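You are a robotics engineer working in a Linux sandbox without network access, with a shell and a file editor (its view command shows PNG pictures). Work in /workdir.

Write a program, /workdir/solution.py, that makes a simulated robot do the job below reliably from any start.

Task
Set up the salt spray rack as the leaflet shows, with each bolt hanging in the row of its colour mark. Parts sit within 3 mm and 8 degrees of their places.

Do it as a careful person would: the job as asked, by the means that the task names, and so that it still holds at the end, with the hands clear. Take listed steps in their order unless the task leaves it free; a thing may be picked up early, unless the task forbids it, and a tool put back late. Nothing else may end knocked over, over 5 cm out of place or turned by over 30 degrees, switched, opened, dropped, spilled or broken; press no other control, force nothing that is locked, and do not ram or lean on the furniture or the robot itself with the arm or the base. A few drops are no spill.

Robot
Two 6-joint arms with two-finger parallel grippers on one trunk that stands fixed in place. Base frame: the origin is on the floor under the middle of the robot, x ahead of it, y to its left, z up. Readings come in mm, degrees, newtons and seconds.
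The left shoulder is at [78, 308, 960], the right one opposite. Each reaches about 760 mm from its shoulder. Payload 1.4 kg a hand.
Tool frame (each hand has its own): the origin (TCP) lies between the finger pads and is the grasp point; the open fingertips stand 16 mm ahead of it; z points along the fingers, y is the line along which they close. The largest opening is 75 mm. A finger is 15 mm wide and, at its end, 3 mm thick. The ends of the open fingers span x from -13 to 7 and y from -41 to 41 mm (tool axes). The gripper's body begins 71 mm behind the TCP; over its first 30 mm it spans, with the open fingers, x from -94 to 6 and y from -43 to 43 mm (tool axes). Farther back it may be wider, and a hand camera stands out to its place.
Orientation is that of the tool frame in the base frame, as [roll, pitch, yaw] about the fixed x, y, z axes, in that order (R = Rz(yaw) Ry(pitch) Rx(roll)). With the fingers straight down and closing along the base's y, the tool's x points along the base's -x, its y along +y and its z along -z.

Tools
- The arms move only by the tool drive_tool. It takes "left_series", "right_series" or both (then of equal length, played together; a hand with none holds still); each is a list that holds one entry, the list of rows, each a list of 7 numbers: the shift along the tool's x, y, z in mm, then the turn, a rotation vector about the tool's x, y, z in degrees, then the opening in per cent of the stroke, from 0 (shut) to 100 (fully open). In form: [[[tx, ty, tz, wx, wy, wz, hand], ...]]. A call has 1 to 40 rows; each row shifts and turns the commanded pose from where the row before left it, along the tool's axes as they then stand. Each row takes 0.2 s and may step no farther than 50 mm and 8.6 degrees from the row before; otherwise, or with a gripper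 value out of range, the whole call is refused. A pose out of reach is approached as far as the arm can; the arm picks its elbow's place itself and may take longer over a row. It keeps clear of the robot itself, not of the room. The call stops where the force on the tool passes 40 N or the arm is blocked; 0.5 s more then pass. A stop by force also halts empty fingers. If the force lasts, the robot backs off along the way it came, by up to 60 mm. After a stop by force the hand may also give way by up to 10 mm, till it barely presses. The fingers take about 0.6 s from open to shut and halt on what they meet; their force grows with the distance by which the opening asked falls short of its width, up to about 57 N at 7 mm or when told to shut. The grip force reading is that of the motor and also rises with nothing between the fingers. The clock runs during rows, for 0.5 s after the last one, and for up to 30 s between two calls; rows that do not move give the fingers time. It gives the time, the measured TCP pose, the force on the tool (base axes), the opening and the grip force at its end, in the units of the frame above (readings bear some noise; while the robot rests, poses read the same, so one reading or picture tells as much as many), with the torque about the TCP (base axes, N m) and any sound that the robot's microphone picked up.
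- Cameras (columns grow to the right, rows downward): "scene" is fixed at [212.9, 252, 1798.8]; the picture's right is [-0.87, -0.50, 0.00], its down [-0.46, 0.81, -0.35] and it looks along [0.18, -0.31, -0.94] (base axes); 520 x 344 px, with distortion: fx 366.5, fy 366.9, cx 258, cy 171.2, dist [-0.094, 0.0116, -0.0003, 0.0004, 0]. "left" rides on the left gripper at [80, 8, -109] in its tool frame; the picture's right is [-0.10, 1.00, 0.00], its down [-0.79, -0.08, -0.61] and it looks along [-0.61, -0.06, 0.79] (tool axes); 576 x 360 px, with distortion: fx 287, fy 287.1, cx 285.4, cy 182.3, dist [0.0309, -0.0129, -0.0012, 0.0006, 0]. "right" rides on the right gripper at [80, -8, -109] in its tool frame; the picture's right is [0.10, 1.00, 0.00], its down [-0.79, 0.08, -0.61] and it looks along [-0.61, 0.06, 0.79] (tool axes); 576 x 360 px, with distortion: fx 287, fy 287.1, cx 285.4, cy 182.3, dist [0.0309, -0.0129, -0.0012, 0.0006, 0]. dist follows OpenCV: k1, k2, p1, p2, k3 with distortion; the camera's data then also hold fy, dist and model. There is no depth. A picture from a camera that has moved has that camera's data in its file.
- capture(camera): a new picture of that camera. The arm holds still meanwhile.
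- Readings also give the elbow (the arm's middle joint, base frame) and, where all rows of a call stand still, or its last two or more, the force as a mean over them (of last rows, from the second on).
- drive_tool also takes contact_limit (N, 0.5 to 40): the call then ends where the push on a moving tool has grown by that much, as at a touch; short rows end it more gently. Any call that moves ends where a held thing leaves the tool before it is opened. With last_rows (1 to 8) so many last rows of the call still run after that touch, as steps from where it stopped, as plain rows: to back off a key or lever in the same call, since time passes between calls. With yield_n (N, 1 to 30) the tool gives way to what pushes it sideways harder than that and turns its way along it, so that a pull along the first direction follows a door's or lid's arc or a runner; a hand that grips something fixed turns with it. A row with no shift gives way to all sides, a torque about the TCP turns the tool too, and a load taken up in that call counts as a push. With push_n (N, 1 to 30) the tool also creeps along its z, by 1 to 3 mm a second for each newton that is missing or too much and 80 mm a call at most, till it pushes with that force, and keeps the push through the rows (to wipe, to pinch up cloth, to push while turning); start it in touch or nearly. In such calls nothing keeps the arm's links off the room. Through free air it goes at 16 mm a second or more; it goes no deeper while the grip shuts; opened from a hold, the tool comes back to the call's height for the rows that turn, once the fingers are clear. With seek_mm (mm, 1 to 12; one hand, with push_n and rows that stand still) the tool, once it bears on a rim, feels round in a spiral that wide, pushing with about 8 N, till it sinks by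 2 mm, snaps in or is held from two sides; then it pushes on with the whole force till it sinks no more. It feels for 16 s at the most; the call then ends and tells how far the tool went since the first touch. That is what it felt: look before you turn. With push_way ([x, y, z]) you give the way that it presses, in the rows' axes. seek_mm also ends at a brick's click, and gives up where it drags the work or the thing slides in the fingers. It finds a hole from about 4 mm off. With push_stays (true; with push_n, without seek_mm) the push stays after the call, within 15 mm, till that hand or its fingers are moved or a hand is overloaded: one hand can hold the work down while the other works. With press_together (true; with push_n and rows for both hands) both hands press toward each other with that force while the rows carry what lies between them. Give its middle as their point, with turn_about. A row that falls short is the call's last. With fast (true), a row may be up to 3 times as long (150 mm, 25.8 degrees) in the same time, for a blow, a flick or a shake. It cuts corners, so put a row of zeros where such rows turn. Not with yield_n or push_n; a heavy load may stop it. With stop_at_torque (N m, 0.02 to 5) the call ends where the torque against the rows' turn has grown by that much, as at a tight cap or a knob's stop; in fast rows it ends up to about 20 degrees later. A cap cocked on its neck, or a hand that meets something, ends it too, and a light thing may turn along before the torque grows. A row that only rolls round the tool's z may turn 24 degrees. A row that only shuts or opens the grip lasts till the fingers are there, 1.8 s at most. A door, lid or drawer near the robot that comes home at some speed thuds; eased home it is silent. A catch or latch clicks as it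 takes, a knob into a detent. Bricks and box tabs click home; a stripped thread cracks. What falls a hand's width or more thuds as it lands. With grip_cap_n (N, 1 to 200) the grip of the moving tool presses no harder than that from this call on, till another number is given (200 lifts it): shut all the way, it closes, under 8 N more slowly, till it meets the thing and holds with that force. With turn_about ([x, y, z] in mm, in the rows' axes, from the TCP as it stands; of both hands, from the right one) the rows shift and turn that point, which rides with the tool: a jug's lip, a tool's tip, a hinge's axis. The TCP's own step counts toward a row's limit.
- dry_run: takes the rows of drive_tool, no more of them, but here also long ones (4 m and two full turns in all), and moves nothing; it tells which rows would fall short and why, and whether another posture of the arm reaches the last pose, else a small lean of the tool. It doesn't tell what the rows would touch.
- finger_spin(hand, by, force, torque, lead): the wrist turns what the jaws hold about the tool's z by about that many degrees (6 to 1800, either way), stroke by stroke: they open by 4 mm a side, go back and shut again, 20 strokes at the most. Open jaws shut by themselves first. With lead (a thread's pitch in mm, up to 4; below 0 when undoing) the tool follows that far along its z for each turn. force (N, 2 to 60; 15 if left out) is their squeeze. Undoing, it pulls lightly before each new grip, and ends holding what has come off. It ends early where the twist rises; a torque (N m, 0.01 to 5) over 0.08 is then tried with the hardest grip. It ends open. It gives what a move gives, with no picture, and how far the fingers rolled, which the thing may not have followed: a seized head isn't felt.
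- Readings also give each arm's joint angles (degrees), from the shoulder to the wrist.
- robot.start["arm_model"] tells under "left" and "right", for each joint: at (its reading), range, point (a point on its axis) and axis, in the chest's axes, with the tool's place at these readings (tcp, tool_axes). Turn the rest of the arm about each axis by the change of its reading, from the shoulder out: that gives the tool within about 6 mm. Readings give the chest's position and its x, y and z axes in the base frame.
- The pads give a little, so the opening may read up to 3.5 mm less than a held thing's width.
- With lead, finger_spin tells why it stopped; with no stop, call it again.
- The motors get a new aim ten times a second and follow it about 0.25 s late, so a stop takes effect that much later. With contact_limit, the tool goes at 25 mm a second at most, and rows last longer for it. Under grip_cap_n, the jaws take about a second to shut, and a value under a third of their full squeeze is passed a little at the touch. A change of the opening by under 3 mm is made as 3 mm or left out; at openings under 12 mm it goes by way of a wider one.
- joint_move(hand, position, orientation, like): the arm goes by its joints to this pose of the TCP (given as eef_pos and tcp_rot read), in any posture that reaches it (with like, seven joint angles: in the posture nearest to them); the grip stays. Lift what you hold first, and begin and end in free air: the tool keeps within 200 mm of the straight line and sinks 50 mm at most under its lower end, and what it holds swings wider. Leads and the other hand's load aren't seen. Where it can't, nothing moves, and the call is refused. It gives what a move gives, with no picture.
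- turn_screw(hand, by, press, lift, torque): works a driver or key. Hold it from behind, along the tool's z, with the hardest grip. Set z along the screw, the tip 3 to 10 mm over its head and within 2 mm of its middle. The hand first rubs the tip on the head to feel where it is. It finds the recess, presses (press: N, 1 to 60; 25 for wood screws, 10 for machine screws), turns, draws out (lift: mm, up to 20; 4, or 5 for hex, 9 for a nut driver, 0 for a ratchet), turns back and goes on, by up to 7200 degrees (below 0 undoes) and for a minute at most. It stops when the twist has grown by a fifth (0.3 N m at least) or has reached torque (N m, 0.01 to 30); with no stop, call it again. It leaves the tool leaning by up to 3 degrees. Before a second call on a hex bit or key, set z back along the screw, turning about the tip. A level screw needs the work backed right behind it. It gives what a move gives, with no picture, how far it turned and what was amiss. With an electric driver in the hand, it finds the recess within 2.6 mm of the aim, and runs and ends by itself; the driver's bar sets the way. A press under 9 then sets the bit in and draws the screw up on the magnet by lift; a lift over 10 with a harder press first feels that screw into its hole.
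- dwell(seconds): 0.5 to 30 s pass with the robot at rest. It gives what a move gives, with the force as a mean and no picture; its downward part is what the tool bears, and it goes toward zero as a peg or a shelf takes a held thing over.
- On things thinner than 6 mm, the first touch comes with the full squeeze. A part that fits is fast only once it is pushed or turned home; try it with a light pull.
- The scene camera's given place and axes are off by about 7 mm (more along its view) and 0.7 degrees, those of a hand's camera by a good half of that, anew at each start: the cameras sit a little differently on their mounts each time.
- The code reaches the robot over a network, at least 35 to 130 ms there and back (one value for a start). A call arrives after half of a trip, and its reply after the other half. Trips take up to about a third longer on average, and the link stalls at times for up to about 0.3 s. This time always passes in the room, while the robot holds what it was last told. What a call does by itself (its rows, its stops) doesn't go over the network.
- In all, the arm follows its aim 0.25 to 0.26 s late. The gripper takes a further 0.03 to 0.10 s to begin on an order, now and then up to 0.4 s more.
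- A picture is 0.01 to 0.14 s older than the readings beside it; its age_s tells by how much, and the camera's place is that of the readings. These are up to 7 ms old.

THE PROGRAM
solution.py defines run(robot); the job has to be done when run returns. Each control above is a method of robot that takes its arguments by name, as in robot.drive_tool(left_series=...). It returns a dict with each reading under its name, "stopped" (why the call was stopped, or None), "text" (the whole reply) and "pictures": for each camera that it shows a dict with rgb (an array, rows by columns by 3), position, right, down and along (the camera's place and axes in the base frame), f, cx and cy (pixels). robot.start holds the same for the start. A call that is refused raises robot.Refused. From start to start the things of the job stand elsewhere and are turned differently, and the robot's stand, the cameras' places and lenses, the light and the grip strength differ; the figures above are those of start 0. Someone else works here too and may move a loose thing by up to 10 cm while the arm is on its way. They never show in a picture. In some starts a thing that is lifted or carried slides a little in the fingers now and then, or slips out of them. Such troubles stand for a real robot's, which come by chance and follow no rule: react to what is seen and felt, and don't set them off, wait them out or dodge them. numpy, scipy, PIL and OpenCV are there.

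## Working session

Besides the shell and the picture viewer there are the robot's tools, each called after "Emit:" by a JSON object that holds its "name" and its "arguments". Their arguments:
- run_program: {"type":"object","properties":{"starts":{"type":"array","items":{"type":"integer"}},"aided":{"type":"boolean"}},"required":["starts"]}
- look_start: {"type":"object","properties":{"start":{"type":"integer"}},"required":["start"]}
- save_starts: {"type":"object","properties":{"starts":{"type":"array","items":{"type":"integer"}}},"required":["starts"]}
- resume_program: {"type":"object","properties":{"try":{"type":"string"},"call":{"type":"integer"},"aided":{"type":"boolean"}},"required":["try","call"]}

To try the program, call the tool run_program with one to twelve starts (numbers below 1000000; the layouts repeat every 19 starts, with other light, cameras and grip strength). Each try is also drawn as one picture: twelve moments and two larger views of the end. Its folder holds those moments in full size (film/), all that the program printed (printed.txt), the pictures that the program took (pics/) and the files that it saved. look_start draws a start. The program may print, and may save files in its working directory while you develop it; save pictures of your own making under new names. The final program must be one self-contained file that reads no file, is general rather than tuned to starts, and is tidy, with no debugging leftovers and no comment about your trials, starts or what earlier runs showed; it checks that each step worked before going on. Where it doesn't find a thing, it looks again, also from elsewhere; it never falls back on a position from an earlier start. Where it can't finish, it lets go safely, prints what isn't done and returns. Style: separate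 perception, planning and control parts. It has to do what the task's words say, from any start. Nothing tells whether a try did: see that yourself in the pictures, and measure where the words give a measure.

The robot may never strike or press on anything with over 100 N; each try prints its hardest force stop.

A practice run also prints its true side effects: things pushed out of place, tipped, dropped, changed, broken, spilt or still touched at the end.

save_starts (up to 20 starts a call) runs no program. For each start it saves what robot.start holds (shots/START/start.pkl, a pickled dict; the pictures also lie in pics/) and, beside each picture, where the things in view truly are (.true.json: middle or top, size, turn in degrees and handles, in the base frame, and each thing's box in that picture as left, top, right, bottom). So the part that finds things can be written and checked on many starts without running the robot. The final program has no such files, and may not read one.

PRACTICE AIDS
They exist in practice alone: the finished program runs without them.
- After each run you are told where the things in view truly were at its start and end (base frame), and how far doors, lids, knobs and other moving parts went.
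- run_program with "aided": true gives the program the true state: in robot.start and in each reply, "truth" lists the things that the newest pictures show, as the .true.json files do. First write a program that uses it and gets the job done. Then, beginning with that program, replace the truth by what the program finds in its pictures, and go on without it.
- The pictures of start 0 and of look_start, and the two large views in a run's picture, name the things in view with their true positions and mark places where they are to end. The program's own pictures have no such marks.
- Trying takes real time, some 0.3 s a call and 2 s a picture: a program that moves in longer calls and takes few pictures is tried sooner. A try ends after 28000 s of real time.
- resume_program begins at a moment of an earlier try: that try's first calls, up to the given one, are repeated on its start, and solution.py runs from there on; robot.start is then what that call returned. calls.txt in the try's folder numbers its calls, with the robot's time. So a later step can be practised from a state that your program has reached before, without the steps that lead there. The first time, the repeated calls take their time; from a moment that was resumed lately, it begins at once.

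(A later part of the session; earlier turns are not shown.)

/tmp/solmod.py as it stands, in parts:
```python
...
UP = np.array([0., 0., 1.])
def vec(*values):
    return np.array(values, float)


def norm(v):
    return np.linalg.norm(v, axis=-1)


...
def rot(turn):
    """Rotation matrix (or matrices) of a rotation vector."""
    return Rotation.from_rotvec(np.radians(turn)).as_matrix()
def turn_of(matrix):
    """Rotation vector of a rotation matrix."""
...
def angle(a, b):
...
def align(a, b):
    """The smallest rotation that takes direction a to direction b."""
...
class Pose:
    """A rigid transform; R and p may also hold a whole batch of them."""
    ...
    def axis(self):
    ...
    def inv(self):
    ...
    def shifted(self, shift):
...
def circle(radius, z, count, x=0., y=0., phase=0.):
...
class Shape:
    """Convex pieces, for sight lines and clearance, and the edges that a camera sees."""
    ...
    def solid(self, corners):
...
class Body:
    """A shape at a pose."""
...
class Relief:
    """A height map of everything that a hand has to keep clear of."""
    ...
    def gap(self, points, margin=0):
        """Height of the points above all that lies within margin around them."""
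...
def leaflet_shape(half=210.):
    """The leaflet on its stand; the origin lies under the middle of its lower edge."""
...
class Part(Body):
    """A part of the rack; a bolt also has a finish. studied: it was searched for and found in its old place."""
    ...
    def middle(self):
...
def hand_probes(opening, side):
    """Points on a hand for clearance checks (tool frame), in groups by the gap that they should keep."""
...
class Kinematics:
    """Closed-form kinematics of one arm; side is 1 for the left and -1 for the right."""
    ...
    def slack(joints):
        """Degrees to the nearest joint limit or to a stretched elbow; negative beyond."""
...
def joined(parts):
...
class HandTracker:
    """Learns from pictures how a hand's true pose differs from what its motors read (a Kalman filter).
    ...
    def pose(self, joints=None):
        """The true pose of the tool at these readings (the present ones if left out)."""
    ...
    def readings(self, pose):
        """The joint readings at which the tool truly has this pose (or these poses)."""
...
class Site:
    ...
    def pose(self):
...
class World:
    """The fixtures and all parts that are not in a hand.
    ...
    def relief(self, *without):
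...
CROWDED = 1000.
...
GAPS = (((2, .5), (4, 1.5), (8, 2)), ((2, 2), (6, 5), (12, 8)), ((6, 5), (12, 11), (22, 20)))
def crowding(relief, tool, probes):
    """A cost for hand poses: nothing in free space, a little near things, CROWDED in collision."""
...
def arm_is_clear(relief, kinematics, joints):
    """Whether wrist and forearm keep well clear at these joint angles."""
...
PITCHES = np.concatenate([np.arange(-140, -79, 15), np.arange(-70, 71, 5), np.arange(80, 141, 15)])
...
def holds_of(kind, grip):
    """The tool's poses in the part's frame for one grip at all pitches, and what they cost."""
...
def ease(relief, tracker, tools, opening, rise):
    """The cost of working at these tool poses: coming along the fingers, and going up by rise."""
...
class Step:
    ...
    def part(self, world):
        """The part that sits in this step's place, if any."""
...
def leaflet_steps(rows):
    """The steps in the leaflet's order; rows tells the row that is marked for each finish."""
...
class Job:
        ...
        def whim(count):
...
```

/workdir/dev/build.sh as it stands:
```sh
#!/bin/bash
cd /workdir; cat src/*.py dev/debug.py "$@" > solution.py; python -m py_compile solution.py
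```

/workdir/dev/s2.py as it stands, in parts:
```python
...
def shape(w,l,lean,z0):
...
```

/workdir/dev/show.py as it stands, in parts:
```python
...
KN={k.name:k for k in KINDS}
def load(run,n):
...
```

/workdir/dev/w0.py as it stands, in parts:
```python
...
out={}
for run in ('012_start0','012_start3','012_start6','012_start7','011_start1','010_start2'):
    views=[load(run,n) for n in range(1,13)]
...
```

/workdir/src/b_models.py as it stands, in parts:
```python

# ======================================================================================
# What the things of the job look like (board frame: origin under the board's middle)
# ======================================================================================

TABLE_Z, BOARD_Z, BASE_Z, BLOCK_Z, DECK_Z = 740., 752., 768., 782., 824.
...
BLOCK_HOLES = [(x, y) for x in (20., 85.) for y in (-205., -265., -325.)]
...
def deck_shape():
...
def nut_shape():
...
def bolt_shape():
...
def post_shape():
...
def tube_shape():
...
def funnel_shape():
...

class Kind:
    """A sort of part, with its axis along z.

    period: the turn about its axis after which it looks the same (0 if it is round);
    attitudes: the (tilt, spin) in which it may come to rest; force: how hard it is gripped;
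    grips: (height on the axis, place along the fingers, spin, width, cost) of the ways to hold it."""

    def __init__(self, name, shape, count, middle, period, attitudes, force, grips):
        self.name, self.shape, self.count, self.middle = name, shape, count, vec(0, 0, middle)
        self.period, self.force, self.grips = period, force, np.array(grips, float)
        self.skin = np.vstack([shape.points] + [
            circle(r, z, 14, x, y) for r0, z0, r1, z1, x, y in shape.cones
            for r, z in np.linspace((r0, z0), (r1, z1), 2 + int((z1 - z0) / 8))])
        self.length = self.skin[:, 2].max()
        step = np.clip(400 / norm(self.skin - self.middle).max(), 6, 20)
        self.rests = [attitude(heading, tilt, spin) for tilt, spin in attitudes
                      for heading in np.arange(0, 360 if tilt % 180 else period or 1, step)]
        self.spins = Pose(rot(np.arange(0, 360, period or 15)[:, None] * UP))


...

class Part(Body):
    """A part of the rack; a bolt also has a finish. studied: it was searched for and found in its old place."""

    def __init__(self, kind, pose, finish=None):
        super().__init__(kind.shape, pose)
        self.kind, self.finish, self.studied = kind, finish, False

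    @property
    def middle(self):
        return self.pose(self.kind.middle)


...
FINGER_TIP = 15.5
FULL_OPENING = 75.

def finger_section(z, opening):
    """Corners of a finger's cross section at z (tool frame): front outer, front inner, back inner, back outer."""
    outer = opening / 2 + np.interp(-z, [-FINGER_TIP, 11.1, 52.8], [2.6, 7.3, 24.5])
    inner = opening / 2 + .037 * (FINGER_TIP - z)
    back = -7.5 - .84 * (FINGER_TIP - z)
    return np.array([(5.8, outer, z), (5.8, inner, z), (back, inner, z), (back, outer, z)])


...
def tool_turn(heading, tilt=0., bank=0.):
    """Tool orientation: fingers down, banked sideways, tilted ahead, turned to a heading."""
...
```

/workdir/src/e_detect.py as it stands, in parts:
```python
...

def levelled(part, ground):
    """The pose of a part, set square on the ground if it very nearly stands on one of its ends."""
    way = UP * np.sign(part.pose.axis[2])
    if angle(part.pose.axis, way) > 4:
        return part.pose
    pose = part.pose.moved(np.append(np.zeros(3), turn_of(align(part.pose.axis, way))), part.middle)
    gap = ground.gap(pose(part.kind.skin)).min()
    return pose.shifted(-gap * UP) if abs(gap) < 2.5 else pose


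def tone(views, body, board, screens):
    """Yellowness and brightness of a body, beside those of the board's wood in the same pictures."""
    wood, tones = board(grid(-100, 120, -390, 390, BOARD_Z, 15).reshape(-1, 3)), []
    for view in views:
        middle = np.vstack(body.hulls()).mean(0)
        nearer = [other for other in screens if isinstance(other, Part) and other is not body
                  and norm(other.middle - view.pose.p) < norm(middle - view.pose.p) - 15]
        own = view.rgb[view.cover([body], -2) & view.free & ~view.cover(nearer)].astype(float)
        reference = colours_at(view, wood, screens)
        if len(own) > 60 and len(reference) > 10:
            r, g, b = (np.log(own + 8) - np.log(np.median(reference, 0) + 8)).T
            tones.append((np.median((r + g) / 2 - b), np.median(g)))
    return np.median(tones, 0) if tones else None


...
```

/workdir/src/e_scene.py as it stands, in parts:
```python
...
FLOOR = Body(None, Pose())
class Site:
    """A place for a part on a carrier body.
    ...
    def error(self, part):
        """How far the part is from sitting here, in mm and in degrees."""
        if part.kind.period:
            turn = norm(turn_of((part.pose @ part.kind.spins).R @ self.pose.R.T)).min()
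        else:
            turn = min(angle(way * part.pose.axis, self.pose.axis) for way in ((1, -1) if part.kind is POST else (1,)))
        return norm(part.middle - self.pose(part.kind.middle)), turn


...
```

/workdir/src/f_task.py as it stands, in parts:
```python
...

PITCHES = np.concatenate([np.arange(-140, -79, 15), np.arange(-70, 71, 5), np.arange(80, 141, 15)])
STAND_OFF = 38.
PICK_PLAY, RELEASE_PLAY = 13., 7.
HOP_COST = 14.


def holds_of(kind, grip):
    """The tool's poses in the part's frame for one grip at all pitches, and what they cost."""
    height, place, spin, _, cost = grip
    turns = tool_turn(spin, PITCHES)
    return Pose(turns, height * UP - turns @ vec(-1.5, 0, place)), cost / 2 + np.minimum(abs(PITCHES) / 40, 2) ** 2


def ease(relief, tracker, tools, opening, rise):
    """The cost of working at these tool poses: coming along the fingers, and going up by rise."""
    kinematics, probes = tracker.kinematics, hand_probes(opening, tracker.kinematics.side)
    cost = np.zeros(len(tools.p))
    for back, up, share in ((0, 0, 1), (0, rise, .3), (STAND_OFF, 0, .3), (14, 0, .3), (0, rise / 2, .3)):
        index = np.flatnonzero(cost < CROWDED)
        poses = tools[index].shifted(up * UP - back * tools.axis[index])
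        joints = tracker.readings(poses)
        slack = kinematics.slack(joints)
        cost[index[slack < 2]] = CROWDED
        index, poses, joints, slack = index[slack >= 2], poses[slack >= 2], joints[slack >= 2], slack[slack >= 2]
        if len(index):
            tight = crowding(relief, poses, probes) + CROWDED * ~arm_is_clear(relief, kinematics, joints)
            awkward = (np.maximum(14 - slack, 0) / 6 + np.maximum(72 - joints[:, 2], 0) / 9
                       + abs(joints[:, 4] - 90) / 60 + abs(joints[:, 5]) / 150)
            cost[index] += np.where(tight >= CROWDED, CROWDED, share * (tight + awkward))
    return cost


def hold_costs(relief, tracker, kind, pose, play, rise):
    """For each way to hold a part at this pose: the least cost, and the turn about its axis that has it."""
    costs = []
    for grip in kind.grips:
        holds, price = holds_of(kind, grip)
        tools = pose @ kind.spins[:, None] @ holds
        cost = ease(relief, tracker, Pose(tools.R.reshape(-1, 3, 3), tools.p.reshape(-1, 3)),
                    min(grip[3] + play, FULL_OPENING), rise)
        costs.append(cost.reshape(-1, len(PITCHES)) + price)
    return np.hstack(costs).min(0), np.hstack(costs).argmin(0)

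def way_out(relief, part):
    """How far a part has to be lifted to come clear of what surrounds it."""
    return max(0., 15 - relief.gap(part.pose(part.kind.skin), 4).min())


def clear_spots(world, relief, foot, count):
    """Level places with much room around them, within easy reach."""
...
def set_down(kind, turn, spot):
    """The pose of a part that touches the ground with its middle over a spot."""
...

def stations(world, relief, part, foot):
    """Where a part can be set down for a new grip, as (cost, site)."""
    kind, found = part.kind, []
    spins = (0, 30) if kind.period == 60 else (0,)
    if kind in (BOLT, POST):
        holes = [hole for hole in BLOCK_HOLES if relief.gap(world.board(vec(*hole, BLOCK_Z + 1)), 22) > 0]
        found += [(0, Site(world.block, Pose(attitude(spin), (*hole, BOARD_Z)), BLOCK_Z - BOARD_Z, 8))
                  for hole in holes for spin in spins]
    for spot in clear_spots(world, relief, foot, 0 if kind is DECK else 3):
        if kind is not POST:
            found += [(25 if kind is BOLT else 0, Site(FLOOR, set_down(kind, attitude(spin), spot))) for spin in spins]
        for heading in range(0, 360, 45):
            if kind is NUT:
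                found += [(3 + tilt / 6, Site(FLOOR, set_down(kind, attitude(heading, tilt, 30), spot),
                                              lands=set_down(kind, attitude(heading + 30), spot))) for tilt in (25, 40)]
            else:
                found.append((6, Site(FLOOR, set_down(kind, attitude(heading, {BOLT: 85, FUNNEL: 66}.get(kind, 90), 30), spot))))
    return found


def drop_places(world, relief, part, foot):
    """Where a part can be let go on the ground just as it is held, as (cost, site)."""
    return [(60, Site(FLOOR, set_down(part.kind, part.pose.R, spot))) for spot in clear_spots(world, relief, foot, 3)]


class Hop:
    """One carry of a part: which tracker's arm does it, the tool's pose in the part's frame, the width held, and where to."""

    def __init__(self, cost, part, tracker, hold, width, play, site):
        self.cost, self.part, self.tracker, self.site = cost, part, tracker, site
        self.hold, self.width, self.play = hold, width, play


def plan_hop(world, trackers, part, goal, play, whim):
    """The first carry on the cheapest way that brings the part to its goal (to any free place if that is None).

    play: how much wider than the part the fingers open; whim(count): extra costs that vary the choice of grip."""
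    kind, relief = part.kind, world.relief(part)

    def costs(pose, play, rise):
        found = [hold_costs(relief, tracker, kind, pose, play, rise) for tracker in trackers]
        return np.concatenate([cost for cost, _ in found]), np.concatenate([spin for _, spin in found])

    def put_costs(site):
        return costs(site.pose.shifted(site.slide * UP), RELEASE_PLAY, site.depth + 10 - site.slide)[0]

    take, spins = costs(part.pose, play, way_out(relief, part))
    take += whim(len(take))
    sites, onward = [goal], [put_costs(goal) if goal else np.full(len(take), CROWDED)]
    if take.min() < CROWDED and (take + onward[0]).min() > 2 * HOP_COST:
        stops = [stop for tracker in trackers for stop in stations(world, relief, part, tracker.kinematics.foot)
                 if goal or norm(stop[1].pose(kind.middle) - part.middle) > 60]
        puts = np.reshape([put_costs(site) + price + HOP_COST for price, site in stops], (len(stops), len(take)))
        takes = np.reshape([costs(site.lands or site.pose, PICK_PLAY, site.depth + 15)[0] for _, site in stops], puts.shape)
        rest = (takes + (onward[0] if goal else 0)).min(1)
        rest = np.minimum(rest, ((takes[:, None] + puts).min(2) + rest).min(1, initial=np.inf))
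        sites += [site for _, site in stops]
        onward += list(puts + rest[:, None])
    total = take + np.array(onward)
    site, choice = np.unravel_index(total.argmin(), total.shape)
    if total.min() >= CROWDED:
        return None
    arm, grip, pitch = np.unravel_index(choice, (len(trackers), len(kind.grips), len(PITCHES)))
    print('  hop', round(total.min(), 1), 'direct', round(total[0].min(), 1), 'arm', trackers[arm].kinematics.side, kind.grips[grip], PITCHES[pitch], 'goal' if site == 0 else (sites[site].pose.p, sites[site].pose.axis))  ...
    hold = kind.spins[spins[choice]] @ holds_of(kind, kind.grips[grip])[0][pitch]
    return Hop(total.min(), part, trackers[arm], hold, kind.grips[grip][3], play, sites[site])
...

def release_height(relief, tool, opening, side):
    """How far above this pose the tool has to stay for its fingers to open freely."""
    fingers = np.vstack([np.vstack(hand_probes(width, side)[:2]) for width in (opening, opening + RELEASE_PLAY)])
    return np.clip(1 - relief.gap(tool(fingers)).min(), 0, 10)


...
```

View /workdir/v/a.png

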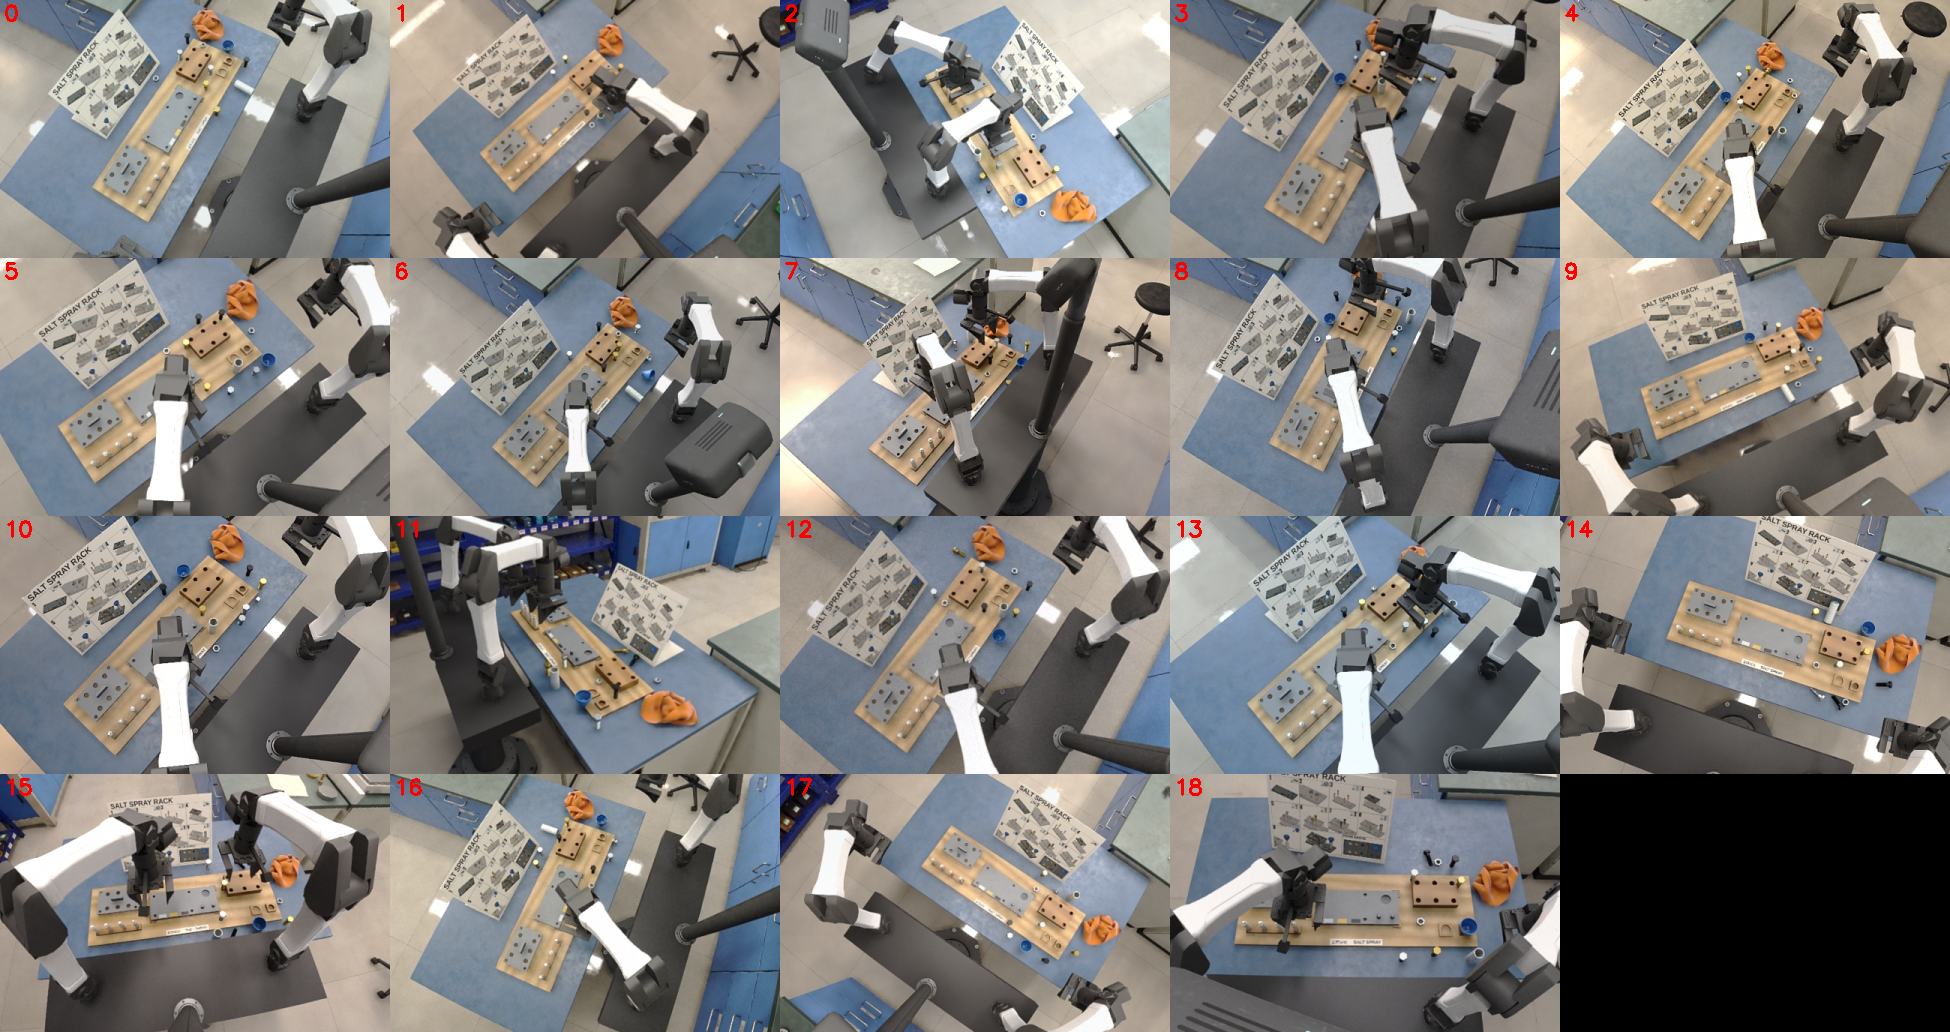

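```bash
cd /workdir/dev; sed -i "s/,'010_start2'//" w0.py; python w0.py >/dev/null; cat > w1.py <<'E'
from show import *
D=pickle.load(open('/tmp/fail.pkl','rb'))
def world_of(run):
    d=D[run]; w=World(Pose(*d['board'])); w.leaflet=Body(leaflet_shape(),Pose(*d['leaflet'])); w.cloth=Body(Shape().solid(d['cloth']),Pose())
    w.parts=[Part(KN[n],Pose(R,p)) for n,R,p in d['parts']]; return w
if __name__=='__main__':
  tr=HandTracker(Kinematics(-1))
  for run,at in (('012_start0',(679,-213)),('012_start3',(608,-412)),('012_start6',(648,-515)),('012_start7',(548,-241))):
    w=world_of(run); p=min(w.parts,key=lambda p:norm(p.middle[:2]-at)); rel=w.relief(p)
    print(run,p.kind.name,p.middle,p.pose.axis,'neigh',[(q.kind.name,(q.middle-p.middle).round()) for q in w.parts if 0<norm(q.middle-p.middle)<170])
    rows=[]
    for g in p.kind.grips:
        holds,price=holds_of(p.kind,g); tools=p.pose@p.kind.spins[:,None]@holds; tools=Pose(tools.R.reshape(-1,3,3),tools.p.reshape(-1,3))
        sl=tr.kinematics.slack(tr.readings(tools)); pr=hand_probes(g[3]+8,-1)
        gaps=[rel.gap(tools(x),G[0][0]).min(1)-G[0][1] for x,G in zip(pr,GAPS)]
        ok=np.flatnonzero(sl>-3)
        for i in ok: rows.append((min(sl[i]-2,*[x[i] for x in gaps]),g,PITCHES[i%len(PITCHES)],round(angle(tools.axis[i],-UP)),sl[i].round(),np.array([x[i] for x in gaps]),arm_is_clear(rel,tr.kinematics,tr.readings(tools[i])),ease(rel,tr,tools[i:i+1],g[3]+8,15)))
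    for r in sorted(rows,key=lambda r:-r[0])[:6]: print('   ',*r)
E
python w1.py
```

```text
012_start0 nut [ 674.4  -218.16  747.97] [-0.11  0.01  0.99] neigh [('bolt', array([ -45., -138.,   40.]))]
    -0.32587208047118565 [  7.    11.   -15.    26.76   6.  ] 25 31 14.0 [-0.33 13.95 21.6 ] True [1000.]
    -0.5907548016452893 [ 7.  11.  30.  27.7  5. ] 25 31 8.0 [-0.59 13.65 21.41] True [1000.]
    -0.6362139451213125 [  7.    11.   -15.    26.76   6.  ] 30 36 31.0 [-0.64 12.74  9.56] True [1000.]
    -0.8141455352283629 [ 7.   11.    0.   23.99  0.  ] 25 31 13.0 [-0.81 13.41  9.2 ] True [1000.]
    -0.9022104268747171 [ 7.  11.  30.  27.7  5. ] 30 36 27.0 [-0.9  12.45  9.38] True [1000.]
    -1.319620391172407 [ 7.   11.   15.   26.76  6.  ] 25 30 6.0 [-1.32 12.92  9.71] True [1000.]
012_start3 nut [ 599.86 -404.99  751.71] [ 0.99  0.12 -0.02] neigh [('funnel', array([ -4., 139.,  16.])), ('bolt', array([-113.,  -41.,   36.])), ('bolt', array([-163.,   20.,   36.])), ('bolt', array([-63.,  62.,  36.]))]
    4.420272871604084 [ 7.  11.  30.  27.7  5. ] 110 19 27.0 [ 4.42 16.32  9.24] True [7.06]
    1.5845909826974776 [ 7.   8.  30.  27.7  5.5] 110 19 26.0 [ 1.58 17.55  6.41] True [8.77]
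    -0.22793436924473554 [ 7.   11.   15.   26.76  6.  ] 110 24 39.0 [-0.23  9.34 20.2 ] True [1000.]
    -2.973190034022764 [ 7.    8.   15.   26.76  6.5 ] 110 24 38.0 [-2.97 11.63 17.46] True [1000.]
    -3.71907258545275 [ 7.   11.    0.   23.99  0.  ] 110 35 41.0 [-3.72  2.28 10.08] True [1000.]
    -6.187981229692923 [ 7.    8.    0.   23.99  0.5 ] 110 35 41.0 [-6.19  5.4   7.59] True [1000.]
012_start6 nut [ 422.12 -269.01  774.77] [ 0. -0.  1.] neigh [('tube', array([-157.,  -56.,  -18.])), ('nut', array([-1., 46., -0.])), ('post', array([80., 91., 21.])), ('post', array([-8., 91., 21.])), ('bolt', array([ 71., 122.,  43.]))]
    1.735444811013167 [ 7.   11.   15.   26.76  6.  ] 0 0 46.0 [ 1.74 18.66 54.72] True [1.66]
    1.7203468701140991 [ 7.  11.  30.  27.7  5. ] 0 0 45.0 [ 1.72 18.69 54.73] True [1.46]
    1.7150237368564376 [ 7.   11.    0.   23.99  0.  ] 0 0 47.0 [ 1.72 18.64 54.73] True [1.87]
    1.7093205688632906 [ 7.   11.    0.   23.99  0.  ] 0 0 9.0 [ 1.71 13.07  9.81] True [5.59]
    1.7006525853893208 [  7.    11.   -15.    26.76   6.  ] 0 0 44.0 [ 1.7  18.68 54.73] True [1.26]
    1.6944272397652185 [  7.    11.   -15.    26.76   6.  ] 0 0 45.0 [ 1.69 18.63 47.59] True [2.08]
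012_start7 bolt [ 541.91 -236.59  749.7 ] [ 0.69 -0.7   0.16] neigh [('tube', array([-39., -75.,  33.]))]
    -7.489350369267754 [ 55.    11.   -15.    26.76   6.  ] 110 33 52.0 [-5.38 12.67 -7.49] True [1000.]
    -8.349028003181957 [55.  11.  30.  27.7  5. ] 60 60 5.0 [-8.35 -5.18 -3.17] True [1000.]
    -8.554981138080962 [55.  11.  30.  27.7  5. ] 55 61 4.0 [-8.55 -6.25 -7.92] True [1000.]
    -10.002640341414576 [55.   8.  30.  27.7  5.5] 55 61 4.0 [-10.    -7.7   -9.37] True [1000.]
    -10.55279534032718 [55.  11.  30.  27.7  5. ] 110 29 42.0 [-10.55   1.59  17.24] True [1000.]
    -11.117897939792897 [ 55.     8.   -15.    26.76   6.5 ] 110 33 53.0 [-11.12  10.16 -10.01] True [1000.]
```

```bash
cd /workdir; cp -r src old/src_012; python - <<'E'
import re
s=open('src/b_models.py').read()
i=s.index("\n\n# ======================================================================================\n# The robot's build")
things,robot=s[:i],s[i:]
a=things.index('class Kind:'); b=things.index('class Part(Body):')
new='''PITCHES = np.arange(-180, 180, 5)


class Grip:
    """A way to pinch a part at a height on its axis, from many sides: the tool's poses in the part's frame and their costs.

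    place: how far ahead of the TCP that point lies."""

    def __init__(self, turns, costs, height, width, place=11.):
        self.holds = Pose(turns, height * UP - turns @ vec(-1.5, 0, place))
        self.costs, self.width = costs + np.zeros(len(turns)), width

    def suit(self, skin):
        """Keeps the holds at which nothing else of the part is in the way of the hand."""
        x, y, z = np.moveaxis(self.holds.inv()(skin), -1, 0)
        swept = (z < FINGER_TIP + 1) & (x < 7) & (x > finger_back(z) - 1)
        free = ~(swept & ((abs(y) > self.width / 2 + 1.5) | (z < -55))).any(1)
        self.holds, self.costs = self.holds[free], self.costs[free]
        return self


def side_grip(height, width, cost=0., spin=0., place=11.):
    """The fingers close across the part's axis."""
    return Grip(tool_turn(spin, PITCHES), cost + np.minimum(abs(PITCHES) / 40, 2) ** 2, height, width, place)


def hexagon_grips(height):
    return [side_grip(height, 27.7 * np.cos(np.radians(30 - abs(spin))), cost, spin)
            for spin, cost in ((0, 0), (15, 3), (-15, 3), (30, 2.5))]


def end_grip(length, cost):
    """The fingers close along the axis of a part with a hexagon."""
    spins, banks = np.meshgrid(np.arange(0, 60, 5), (-90, 90))
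    return Grip(tool_turn(spins.ravel(), 0, banks.ravel()), cost, length / 2, length)


def attitude(heading, tilt=0., spin=0.):
    return Rotation.from_euler('ZYZ', (heading, tilt, spin), degrees=True).as_matrix()


class Kind:
    """A sort of part, with its axis along z.

    period: the turn about its axis after which it looks the same (0 if it is round); force: how hard it is gripped;
    poises: the tilts at which it rests on level ground; leans: further (tilt, spin) in which it may come to rest."""

    def __init__(self, name, shape, count, middle, period, force, poises, leans, grips):
        self.name, self.shape, self.count, self.middle = name, shape, count, vec(0, 0, middle)
        self.period, self.force, self.poises = period, force, vec(*poises)
        self.skin = np.vstack([shape.points] + [
            circle(r, z, 14, x, y) for r0, z0, r1, z1, x, y in shape.cones
            for r, z in np.linspace((r0, z0), (r1, z1), 2 + int((z1 - z0) / 8))])
        self.length = self.skin[:, 2].max()
        self.grips = [grip.suit(self.skin) for grip in grips]
        step = np.clip(400 / norm(self.skin - self.middle).max(), 6, 20)
        self.rests = [attitude(heading, tilt, spin) for tilt, spin in [(tilt, 30) for tilt in poises] + leans
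                      for heading in np.arange(0, 360 if tilt % 180 else period or 1, step)]
        self.spins = Pose(rot(np.arange(0, 360, period or 15)[:, None] * UP))


NUT = Kind('nut', nut_shape(), 2, 7, 60, 45, (0, 90), [(20, 30), (38, 0), (38, 30), (60, 30)],
           [*hexagon_grips(7), end_grip(14, 5)])
BOLT = Kind('bolt', bolt_shape(), 6, 36, 60, 200, (0, 85, 180), [(72, 30), (90, 30), (99, 30)],
            [*hexagon_grips(55), end_grip(60, 9),
             *(side_grip(height, 15.6, 4, spin) for height in (18, 38) for spin in (0, 15, 30, 45))])
POST = Kind('post', post_shape(), 4, 38, 0, 200, (0, 90), [(78, 0)],
            [side_grip(58, 16, place=6), side_grip(58, 16, 1), side_grip(38, 16, 4), side_grip(18, 16, 5)])
DECK = Kind('deck', deck_shape(), 1, 4, 180, 200, (0,), [], [side_grip(20, 50, place=8), side_grip(20, 10, 0, 90, 8)])
TUBE = Kind('tube', tube_shape(), 1, 42.5, 0, 20, (0, 90, 180), [(tilt, 0) for tilt in (25, 38, 50, 64, 80, 100, 115, 130)],
            [side_grip(72, 32, place=6), side_grip(72, 32, .5), side_grip(45, 32, 2, place=6), side_grip(14, 32, 4, place=6)])
FUNNEL = Kind('funnel', funnel_shape(), 1, 28, 0, 12, (0, 66, 180), [(52, 0), (80, 0)],
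              [side_grip(43, 56), side_grip(4, 22.4, 8)])
KINDS = (NUT, BOLT, POST, DECK, TUBE, FUNNEL)


'''
things=things[:a]+new+things[b:]
robot=robot.replace('''def finger_section(z, opening):''','''def finger_back(z):
    return -7.5 - .84 * (FINGER_TIP - z)


def finger_section(z, opening):''').replace('''    back = -7.5 - .84 * (FINGER_TIP - z)
    return np.array([(5.8, outer, z), (5.8, inner, z), (back, inner, z), (back, outer, z)])''','''    return np.array([(5.8, outer, z), (5.8, inner, z), (finger_back(z), inner, z), (finger_back(z), outer, z)])''')
open('src/b_hand.py','w').write(robot)
open('src/b_models.py','w').write(things.rstrip('\n')+'\n')

s=open('src/e_detect.py').read()
a=s.index('def levelled('); b=s.index('def tone(')
s=s[:a]+'''def levelled(part, ground):
    """The pose of a part, set right if it very nearly rests on level ground."""
    kind, axis = part.kind, part.pose.axis
    tilt = kind.poises[abs(kind.poises - angle(axis, UP)).argmin()]
    levels = ground.gap(part.pose(kind.skin) * [1, 1, 0])
    if abs(tilt - angle(axis, UP)) > (9 if np.ptp(levels) < 1 else 4 * (tilt == 0)):
        return part.pose
    lying = Pose(attitude(np.degrees(np.arctan2(axis[1], axis[0])), tilt, 30))
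    turn = align(axis, lying.axis) @ part.pose.R
    if tilt % 180 and kind.period:
        turns = (lying @ kind.spins).R
        turn = turns[norm(turn_of(turns @ turn.T)).argmin()]
    pose = Pose(turn, part.middle - turn @ kind.middle)
    gap = ground.gap(pose(kind.skin)).min()
    return pose.shifted(-gap * UP) if abs(gap) < 4 else part.pose


'''+s[b:]
open('src/e_detect.py','w').write(s)

s=open('src/f_task.py').read()
a=s.index('PITCHES = np.concatenate'); b=s.index('def way_out(')
s=s[:a]+'''STAND_OFF = 38.
PICK_PLAY, RELEASE_PLAY = 13., 7.
GIVE = 3.
HOP_COST = 14.
SQUARE = np.zeros((1, 3))
ASKEW = np.array([(bank, 0, yaw) for bank in (0, -9, 9) for yaw in (0, -12, 12, -24, 24)], float)


def ease(relief, tracker, tools, opening, rise):
    """The cost of working at these tool poses, coming along the fingers and going up by rise, and the poses,
    each lifted by up to GIVE where that takes the fingertips off the ground."""
    kinematics, probes = tracker.kinematics, hand_probes(opening, tracker.kinematics.side)
    cost = np.where((tools.axis[:, 2] < -.2) & (norm(tools.p - kinematics.foot) < 760), 0, CROWDED)
    lift = np.zeros(len(cost))
    lift[cost == 0] = np.clip(1 - relief.gap(tools[cost == 0](probes[0]), 2).min(1), 0, GIVE)
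    tools, cost = tools.shifted(lift[:, None] * UP), cost + lift
    for back, up, share in ((0, 0, 1), (0, rise, .3), (STAND_OFF, 0, .3), (14, 0, .3), (0, rise / 2, .3)):
        index = np.flatnonzero(cost < CROWDED)
        poses = tools[index].shifted(up * UP - back * tools.axis[index])
        joints = tracker.readings(poses)
        slack = kinematics.slack(joints)
        cost[index[slack < 2]] = CROWDED
        index, poses, joints, slack = index[slack >= 2], poses[slack >= 2], joints[slack >= 2], slack[slack >= 2]
        if len(index):
            tight = crowding(relief, poses, probes) + CROWDED * ~arm_is_clear(relief, kinematics, joints)
            awkward = (np.maximum(14 - slack, 0) / 6 + np.maximum(72 - joints[:, 2], 0) / 9
                       + abs(joints[:, 4] - 90) / 60 + abs(joints[:, 5]) / 150)
            cost[index] += np.where(tight >= CROWDED, CROWDED, share * (tight + awkward))
    return cost, tools


def hold_options(relief, trackers, kind, pose, play, rise, skews=SQUARE):
    """For each arm and each hold of a part at this pose: the least cost, the tool's pose that has it and the opening.

    skews: turns (about the tool's x and the vertical) by which the fingers may come at the part before they square it."""
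    costs, poses, openings = [], [], []
    for tracker in trackers:
        for grip in kind.grips:
            count, point = len(grip.costs), vec(0, 0, 11)
            square = pose @ kind.spins[:, None] @ grip.holds
            best = np.full(count, np.inf), np.zeros((count, 3, 3)), np.zeros((count, 3)), np.zeros(count)
            for skew in skews:
                turns = (rot(skew * UP) @ square.R @ rot(skew * vec(1, 0, 0))).reshape(-1, 3, 3)
                opening = grip.width + play + .4 * norm(skew)
                cost, tools = ease(relief, tracker, Pose(turns, square(point).reshape(-1, 3) - turns @ point),
                                   min(opening, FULL_OPENING), rise)
                cost = cost + norm(skew) * (.25 if norm(skew) <= 12 or grip.width < 40 else CROWDED)
                least = cost.reshape(-1, count).argmin(0) * count + np.arange(count)
                better = cost[least] < best[0]
                for kept, new in zip(best, (cost, tools.R, tools.p, np.full(len(cost), opening))):
                    kept[better] = new[least][better]
            costs.append(best[0] + grip.costs), poses.append(best[1:3]), openings.append(best[3])
    return np.concatenate(costs), Pose(*joined(poses)), np.concatenate(openings)


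'''+s[b:]
a=s.index('class Hop:'); b=s.index('def release_height(')
s=s[:a]+'''class Hop:
    """One carry of a part: which tracker's arm does it, with what opening, the tool's pose in the part's frame
    as the fingers come (take) and when they have squared it (hold), the width held, and where to."""

    def __init__(self, cost, part, tracker, opening, take, hold, width, site):
        self.cost, self.part, self.tracker, self.site = cost, part, tracker, site
        self.opening, self.take, self.hold, self.width = opening, take, hold, width


def plan_hop(world, trackers, part, goal, play, skews, whim):
    """The first carry on the cheapest way that brings the part to its goal (to any free place if that is None).

    play: how much wider than the part the fingers open; whim(count): extra costs that vary the choice of grip."""
    kind, relief = part.kind, world.relief(part)

    def put_costs(site):
        return hold_options(relief, trackers, kind, site.pose.shifted(site.slide * UP), RELEASE_PLAY,
                            site.depth + 10 - site.slide)[0]

    def take_costs(site):
        return hold_options(relief, trackers, kind, site.lands or site.pose, PICK_PLAY, site.depth + 15)[0]

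    take, tools, openings = hold_options(relief, trackers, kind, part.pose, play, way_out(relief, part), skews)
    take += whim(len(take))
    sites, onward = [goal], [put_costs(goal) if goal else np.full(len(take), CROWDED)]
    if take.min() < CROWDED and (take + onward[0]).min() > 2 * HOP_COST:
        stops = [stop for tracker in trackers for stop in stations(world, relief, part, tracker.kinematics.foot)
                 if goal or norm(stop[1].pose(kind.middle) - part.middle) > 60]
        puts = np.reshape([put_costs(site) + price + HOP_COST for price, site in stops], (len(stops), len(take)))
        takes = np.reshape([take_costs(site) for _, site in stops], puts.shape)
        rest = (takes + (onward[0] if goal else 0)).min(1)
        links = np.array([(row + puts).min(1) for row in takes]).reshape(len(stops), len(stops))
        for _ in range(3):
            rest = np.minimum(rest, (links + rest).min(1, initial=np.inf))
        sites += [site for _, site in stops]
        onward += list(puts + rest[:, None])
    total = take + np.array(onward)
    site, choice = np.unravel_index(total.argmin(), total.shape)
    if total.min() >= CROWDED:
        return None
    tracker, grip, index = [(tracker, grip, index) for tracker in trackers for grip in kind.grips
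                            for index in range(len(grip.costs))][choice]
    chosen, holds = part.pose.inv() @ tools[choice], kind.spins @ grip.holds[index]
    print('  hop', round(total.min(), 1), 'take', round(take[choice], 1), 'direct', round(total[0].min(), 1), 'arm', tracker.kinematics.side, 'grip', kind.grips.index(grip), 'tilt', round(angle(tools[choice].axis, -UP)), 'skew', round(norm(turn_of(holds.R @ chosen.R.T)).min()), 'goal' if site == 0 else (sites[site].pose.p.round(), sites[site].pose.axis))  # DEBUG
    return Hop(total.min(), part, tracker, openings[choice], chosen,
               holds[norm(turn_of(holds.R @ chosen.R.T)).argmin()], grip.width, sites[site])


def plan_put(relief, tracker, held, opening, site):
    """The cost of setting the held part down at a site, and the turn about its axis that suits the arm best."""
    seats = site.pose @ held.kind.spins
    cost, _ = ease(relief, tracker, seats.shifted(site.slide * UP) @ held.pose.inv(),
                   min(opening + RELEASE_PLAY, FULL_OPENING), site.depth + 10 - site.slide)
    return cost.min(), held.kind.spins[cost.argmin()]


'''+s[b:]
open('src/f_task.py','w').write(s)
E
cat > dev/w2.py <<'E'
from w1 import *
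import time
trs=[HandTracker(Kinematics(s)) for s in (1,-1)]
steps=leaflet_steps(dict(zinc=45,yellow=0,black=-45))
def goal_of(w,kind): return next(s for s in steps if s.kind is kind).site(w)
if __name__=='__main__':
  for k in KINDS: print(k.name,[len(g.costs) for g in k.grips])
  for run,at in (('012_start0',(679,-213)),('012_start3',(608,-412)),('012_start7',(548,-241))):
    w=world_of(run); p=min(w.parts,key=lambda p:norm(p.middle[:2]-at)); p.pose=levelled(p,Relief(w.fixtures)); print(p.kind.name,p.middle,p.pose.axis)
    for sk in (SQUARE,ASKEW):
        t=time.time(); h=plan_hop(w,trs,p,goal_of(w,p.kind),13,sk,np.zeros); print(h and h.cost,time.time()-t)
E
cd dev; python w2.py
```

```text
nut [72, 72, 72, 72, 24]
bolt [72, 72, 72, 72, 24, 53, 53, 54, 53, 38, 37, 39, 37]
post [72, 72, 72, 72]
deck [29, 28]
tube [58, 61, 72, 58]
funnel [72, 0]
nut [ 674.4  -218.16  747.  ] [ 0. -0.  1.]
  hop 23.9 take 16.9 direct 23.9 arm -1 grip 2 tilt 35 skew 0 goal
23.91433718996786 0.23265957832336426
  hop 21.2 take 16.7 direct 21.2 arm -1 grip 0 tilt 35 skew 12 goal
21.15665813669495 0.9720573425292969
nut [ 599.86 -404.99  751.78] [0.99 0.12 0.  ]
  hop 64.7 take 23.0 direct 1002.3 arm -1 grip 1 tilt 21 skew 0 (array([ 278., -608.,  748.]), array([0.64, 0.  , 0.77]))
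64.7257170447777 17.15127944946289
  hop 60.6 take 17.1 direct 1002.3 arm -1 grip 1 tilt 20 skew 9 (array([ 278., -608.,  748.]), array([0.64, 0.  , 0.77]))
60.63941552748102 22.297646522521973
bolt [ 541.91 -236.59  750.89] [ 0.7  -0.71  0.09]
  hop 53.8 take 10.7 direct 1005.4 arm -1 grip 7 tilt 20 skew 0 (array([ 225., -501.,  748.]), array([-0.7 , -0.7 ,  0.09]))
53.79215899672989 36.198617935180664
  hop 53.8 take 10.7 direct 1005.4 arm -1 grip 7 tilt 20 skew 0 (array([ 225., -501.,  748.]), array([-0.7 , -0.7 ,  0.09]))
53.79215899672989 31.17730164527893
```

```bash
cd /workdir; python - <<'E'
s=open('src/b_models.py').read()
a=s.index('class Kind:'); b=s.index('class Part(Body):')
s=s[:a]+'''class Kind:
    """A sort of part, with its axis along z.

    period: the turn about its axis after which it looks the same (0 if it is round); force: how hard it is gripped;
    poises: the tilts at which it rests on level ground; leans: further (tilt, spin) in which it may come to rest;
    falls: (tilt, poise) such that it drops into the poise when let go at the tilt; reversible: its ends are alike."""

    def __init__(self, name, shape, count, middle, period, force, grips, poises, leans=(), falls=(), reversible=False):
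        self.name, self.shape, self.count, self.middle = name, shape, count, vec(0, 0, middle)
        self.period, self.force, self.poises, self.falls = period, force, vec(*poises), falls
        self.skin = np.vstack([shape.points] + [
            circle(r, z, 14, x, y) for r0, z0, r1, z1, x, y in shape.cones
            for r, z in np.linspace((r0, z0), (r1, z1), 2 + int((z1 - z0) / 8))])
        self.length = self.skin[:, 2].max()
        self.grips = [grip.suit(self.skin) for grip in grips]
        step = np.clip(400 / norm(self.skin - self.middle).max(), 6, 20)
        self.rests = [attitude(heading, tilt, spin) for tilt, spin in [*((tilt, 30) for tilt in poises), *leans]
                      for heading in np.arange(0, 360 if tilt % 180 else period or 1, step)]
        turns = np.array([attitude(spin, tilt) for tilt in (0, 180)[:1 + reversible] for spin in range(0, 360, period or 15)])
        self.alike = Pose(turns, self.middle - turns @ self.middle)


NUT = Kind('nut', nut_shape(), 2, 7, 60, 45, [*hexagon_grips(7), end_grip(14, 5)],
           (0, 90), [(20, 30), (38, 0), (38, 30), (60, 30)], [(25, 0), (45, 0)], reversible=True)
BOLT = Kind('bolt', bolt_shape(), 6, 36, 60, 200,
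            [*hexagon_grips(55), end_grip(60, 9), *(side_grip(z, 15.6, 4, spin) for z in (18, 38) for spin in (0, 20, 40))],
            (0, 85, 180), [(72, 30), (90, 30), (99, 30)], [(105, 85)])
POST = Kind('post', post_shape(), 4, 37.7, 0, 200, [side_grip(58, 16, place=6), side_grip(58, 16, 1), side_grip(38, 16, 4)],
            (0, 90), [(78, 0)], reversible=True)
DECK = Kind('deck', deck_shape(), 1, 4, 180, 200, [side_grip(20, 50, place=8), side_grip(20, 10, 0, 90, 8)], (0,))
TUBE = Kind('tube', tube_shape(), 1, 42.5, 0, 20,
            [side_grip(72, 32, place=6), side_grip(72, 32, .5), side_grip(45, 32, 2, place=6), side_grip(14, 32, 4, place=6)],
            (0, 90, 180), [(tilt, 0) for tilt in (25, 38, 50, 64, 80, 100, 115, 130)], [(105, 90)])
FUNNEL = Kind('funnel', funnel_shape(), 1, 28, 0, 12, [side_grip(43, 56)], (0, 66, 180), [(52, 0), (80, 0)], [(100, 66)])
KINDS = (NUT, BOLT, POST, DECK, TUBE, FUNNEL)


'''+s[b:]
open('src/b_models.py','w').write(s)
import glob
for f in glob.glob('src/*.py'):
    s=open(f).read(); t=s.replace('kind.spins','kind.alike')
    if t!=s: open(f,'w').write(t)
s=open('src/e_scene.py').read()
a=s.index("        if part.kind.period:\n            turn = norm"); b=s.index("        return norm(part.middle - self.pose(part.kind.middle)), turn")
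s=s[:a]+'''        poses = part.pose @ part.kind.alike
        turns = norm(turn_of(poses.R @ self.pose.R.T)) if part.kind.period else angle(poses.axis, self.pose.axis)
'''+s[b:].replace("self.pose(part.kind.middle)), turn\n","self.pose(part.kind.middle)), turns.min()\n")
open('src/e_scene.py','w').write(s)

s=open('src/f_task.py').read()
a=s.index('def stations('); b=s.index('def drop_places(')
s=s[:a]+'''def stations(world, relief, part, foot):
    """Where a part can be set down for a new grip, as (cost, site)."""
    kind, found = part.kind, []
    spins = (0, 30) if kind.period == 60 else (0,)
    if kind in (BOLT, POST):
        holes = [hole for hole in BLOCK_HOLES if relief.gap(world.board(vec(*hole, BLOCK_Z + 1)), 22) > 0]
        found += [(0, Site(world.block, Pose(attitude(spin), (*hole, BOARD_Z)), BLOCK_Z - BOARD_Z, 8))
                  for hole in holes for spin in spins]
    tilt = angle(part.pose.axis, UP)
    ways = [(6, poise, poise) for poise in kind.poises if poise % 180]
    ways += [(3 + (lean - poise) / 6, lean, poise) for lean, poise in kind.falls if lean < tilt]
    for spot in clear_spots(world, relief, foot, 0 if kind is DECK else 2):
        if kind is not POST:
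            found += [(25 if kind is BOLT else 0, Site(FLOOR, set_down(kind, attitude(spin), spot))) for spin in spins]
        found += [(price, Site(FLOOR, set_down(kind, attitude(heading, lean, 30), spot),
                               lands=set_down(kind, attitude(heading, poise, 30), spot)))
                  for price, lean, poise in ways for heading in range(0, 360, 45)]
    return found


'''+s[b:]
s=s.replace('''        stops = [stop for tracker in trackers for stop in stations(world, relief, part, tracker.kinematics.foot)
                 if goal or norm(stop[1].pose(kind.middle) - part.middle) > 60]
''','''        takers, putters = (costs.reshape(len(trackers), -1).min(1) for costs in (take, onward[0]))
        able = putters[takers.argmin()] < CROWDED or not goal
        feet = [tracker.kinematics.foot for tracker in trackers]
        stops = [stop for stop in stations(world, relief, part, feet[takers.argmin()] if able else vec(20, 0, 0))
                 if goal or norm(stop[1].pose(kind.middle) - part.middle) > 60]
''')
open('src/f_task.py','w').write(s)
E
cd dev; python -m cProfile -s tottime w2.py | head -40
```

```text
nut [72, 72, 72, 72, 24]
bolt [72, 72, 72, 72, 24, 53, 52, 52, 38, 37, 37]
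post [72, 72, 72]
deck [29, 28]
tube [58, 61, 72, 58]
funnel [72]
nut [ 674.4  -218.16  747.  ] [ 0. -0.  1.]
  hop 23.9 take 16.9 direct 23.9 arm -1 grip 2 tilt 35 skew 0 goal
23.91433718996786 0.46988797187805176
  hop 21.2 take 16.7 direct 21.2 arm -1 grip 0 tilt 35 skew 12 goal
21.15665813669495 2.154961109161377
nut [ 599.86 -404.99  751.78] [0.99 0.12 0.  ]
  hop 46.5 take 12.4 direct 1002.3 arm -1 grip 3 tilt 20 skew 0 (array([ 280., -610.,  745.]), array([0.3 , 0.3 , 0.91]))
46.54067195998727 16.583767890930176
  hop 43.3 take 11.5 direct 1002.3 arm -1 grip 3 tilt 25 skew 12 (array([ 280., -610.,  745.]), array([0.3 , 0.3 , 0.91]))
43.30724686196102 14.391846656799316
bolt [ 541.91 -236.59  750.89] [ 0.7  -0.71  0.09]
  hop 69.3 take 19.9 direct 1005.4 arm -1 grip 10 tilt 27 skew 0 (array([ 290., -490.,  748.]), array([-0.  , -1.  ,  0.09]))
69.25766824156409 15.795452356338501
  hop 62.0 take 14.7 direct 1005.4 arm -1 grip 6 tilt 1 skew 15 (array([ 315., -501.,  748.]), array([-0.7 , -0.7 ,  0.09]))
61.96594997395575 21.39607858657837
         43093346 function calls (43077039 primitive calls) in 71.942 seconds

   Ordered by: internal time

   ncalls  tottime  percall  cumtime  percall filename:lineno(function)
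    68404    6.038    0.000   20.150    0.000 solmod.py:313(links)
   261735    4.513    0.000   15.359    0.000 numeric.py:1556(cross)
  1707649    4.178    0.000    6.598    0.000 numeric.py:1420(normalize_axis_tuple)
   115833    3.941    0.000    4.136    0.000 solmod.py:63(__call__)
       61    3.165    0.052    3.165    0.052 {dilate}
   853781    2.874    0.000   10.770    0.000 numeric.py:1482(moveaxis)
    28260    2.535    0.000    8.375    0.000 solmod.py:332(inverse)
   163916    2.034    0.000    3.360    0.000 function_base.py:26(linspace)
   738998    1.948    0.000    1.948    0.000 {method 'reduce' of 'numpy.ufunc' objects}
   363004    1.865    0.000    3.207    0.000 _linalg.py:2623(norm)
     5652    1.678    0.000   65.655    0.012 solmod.py:1426(ease)
   373764    1.675    0.000    2.055    0.000 solmod.py:204(<genexpr>)
   165094    1.459    0.000    1.659    0.000 shape_base.py:380(stack)
   373764    1.414    0.000    1.414    0.000 solmod.py:240(<genexpr>)
```

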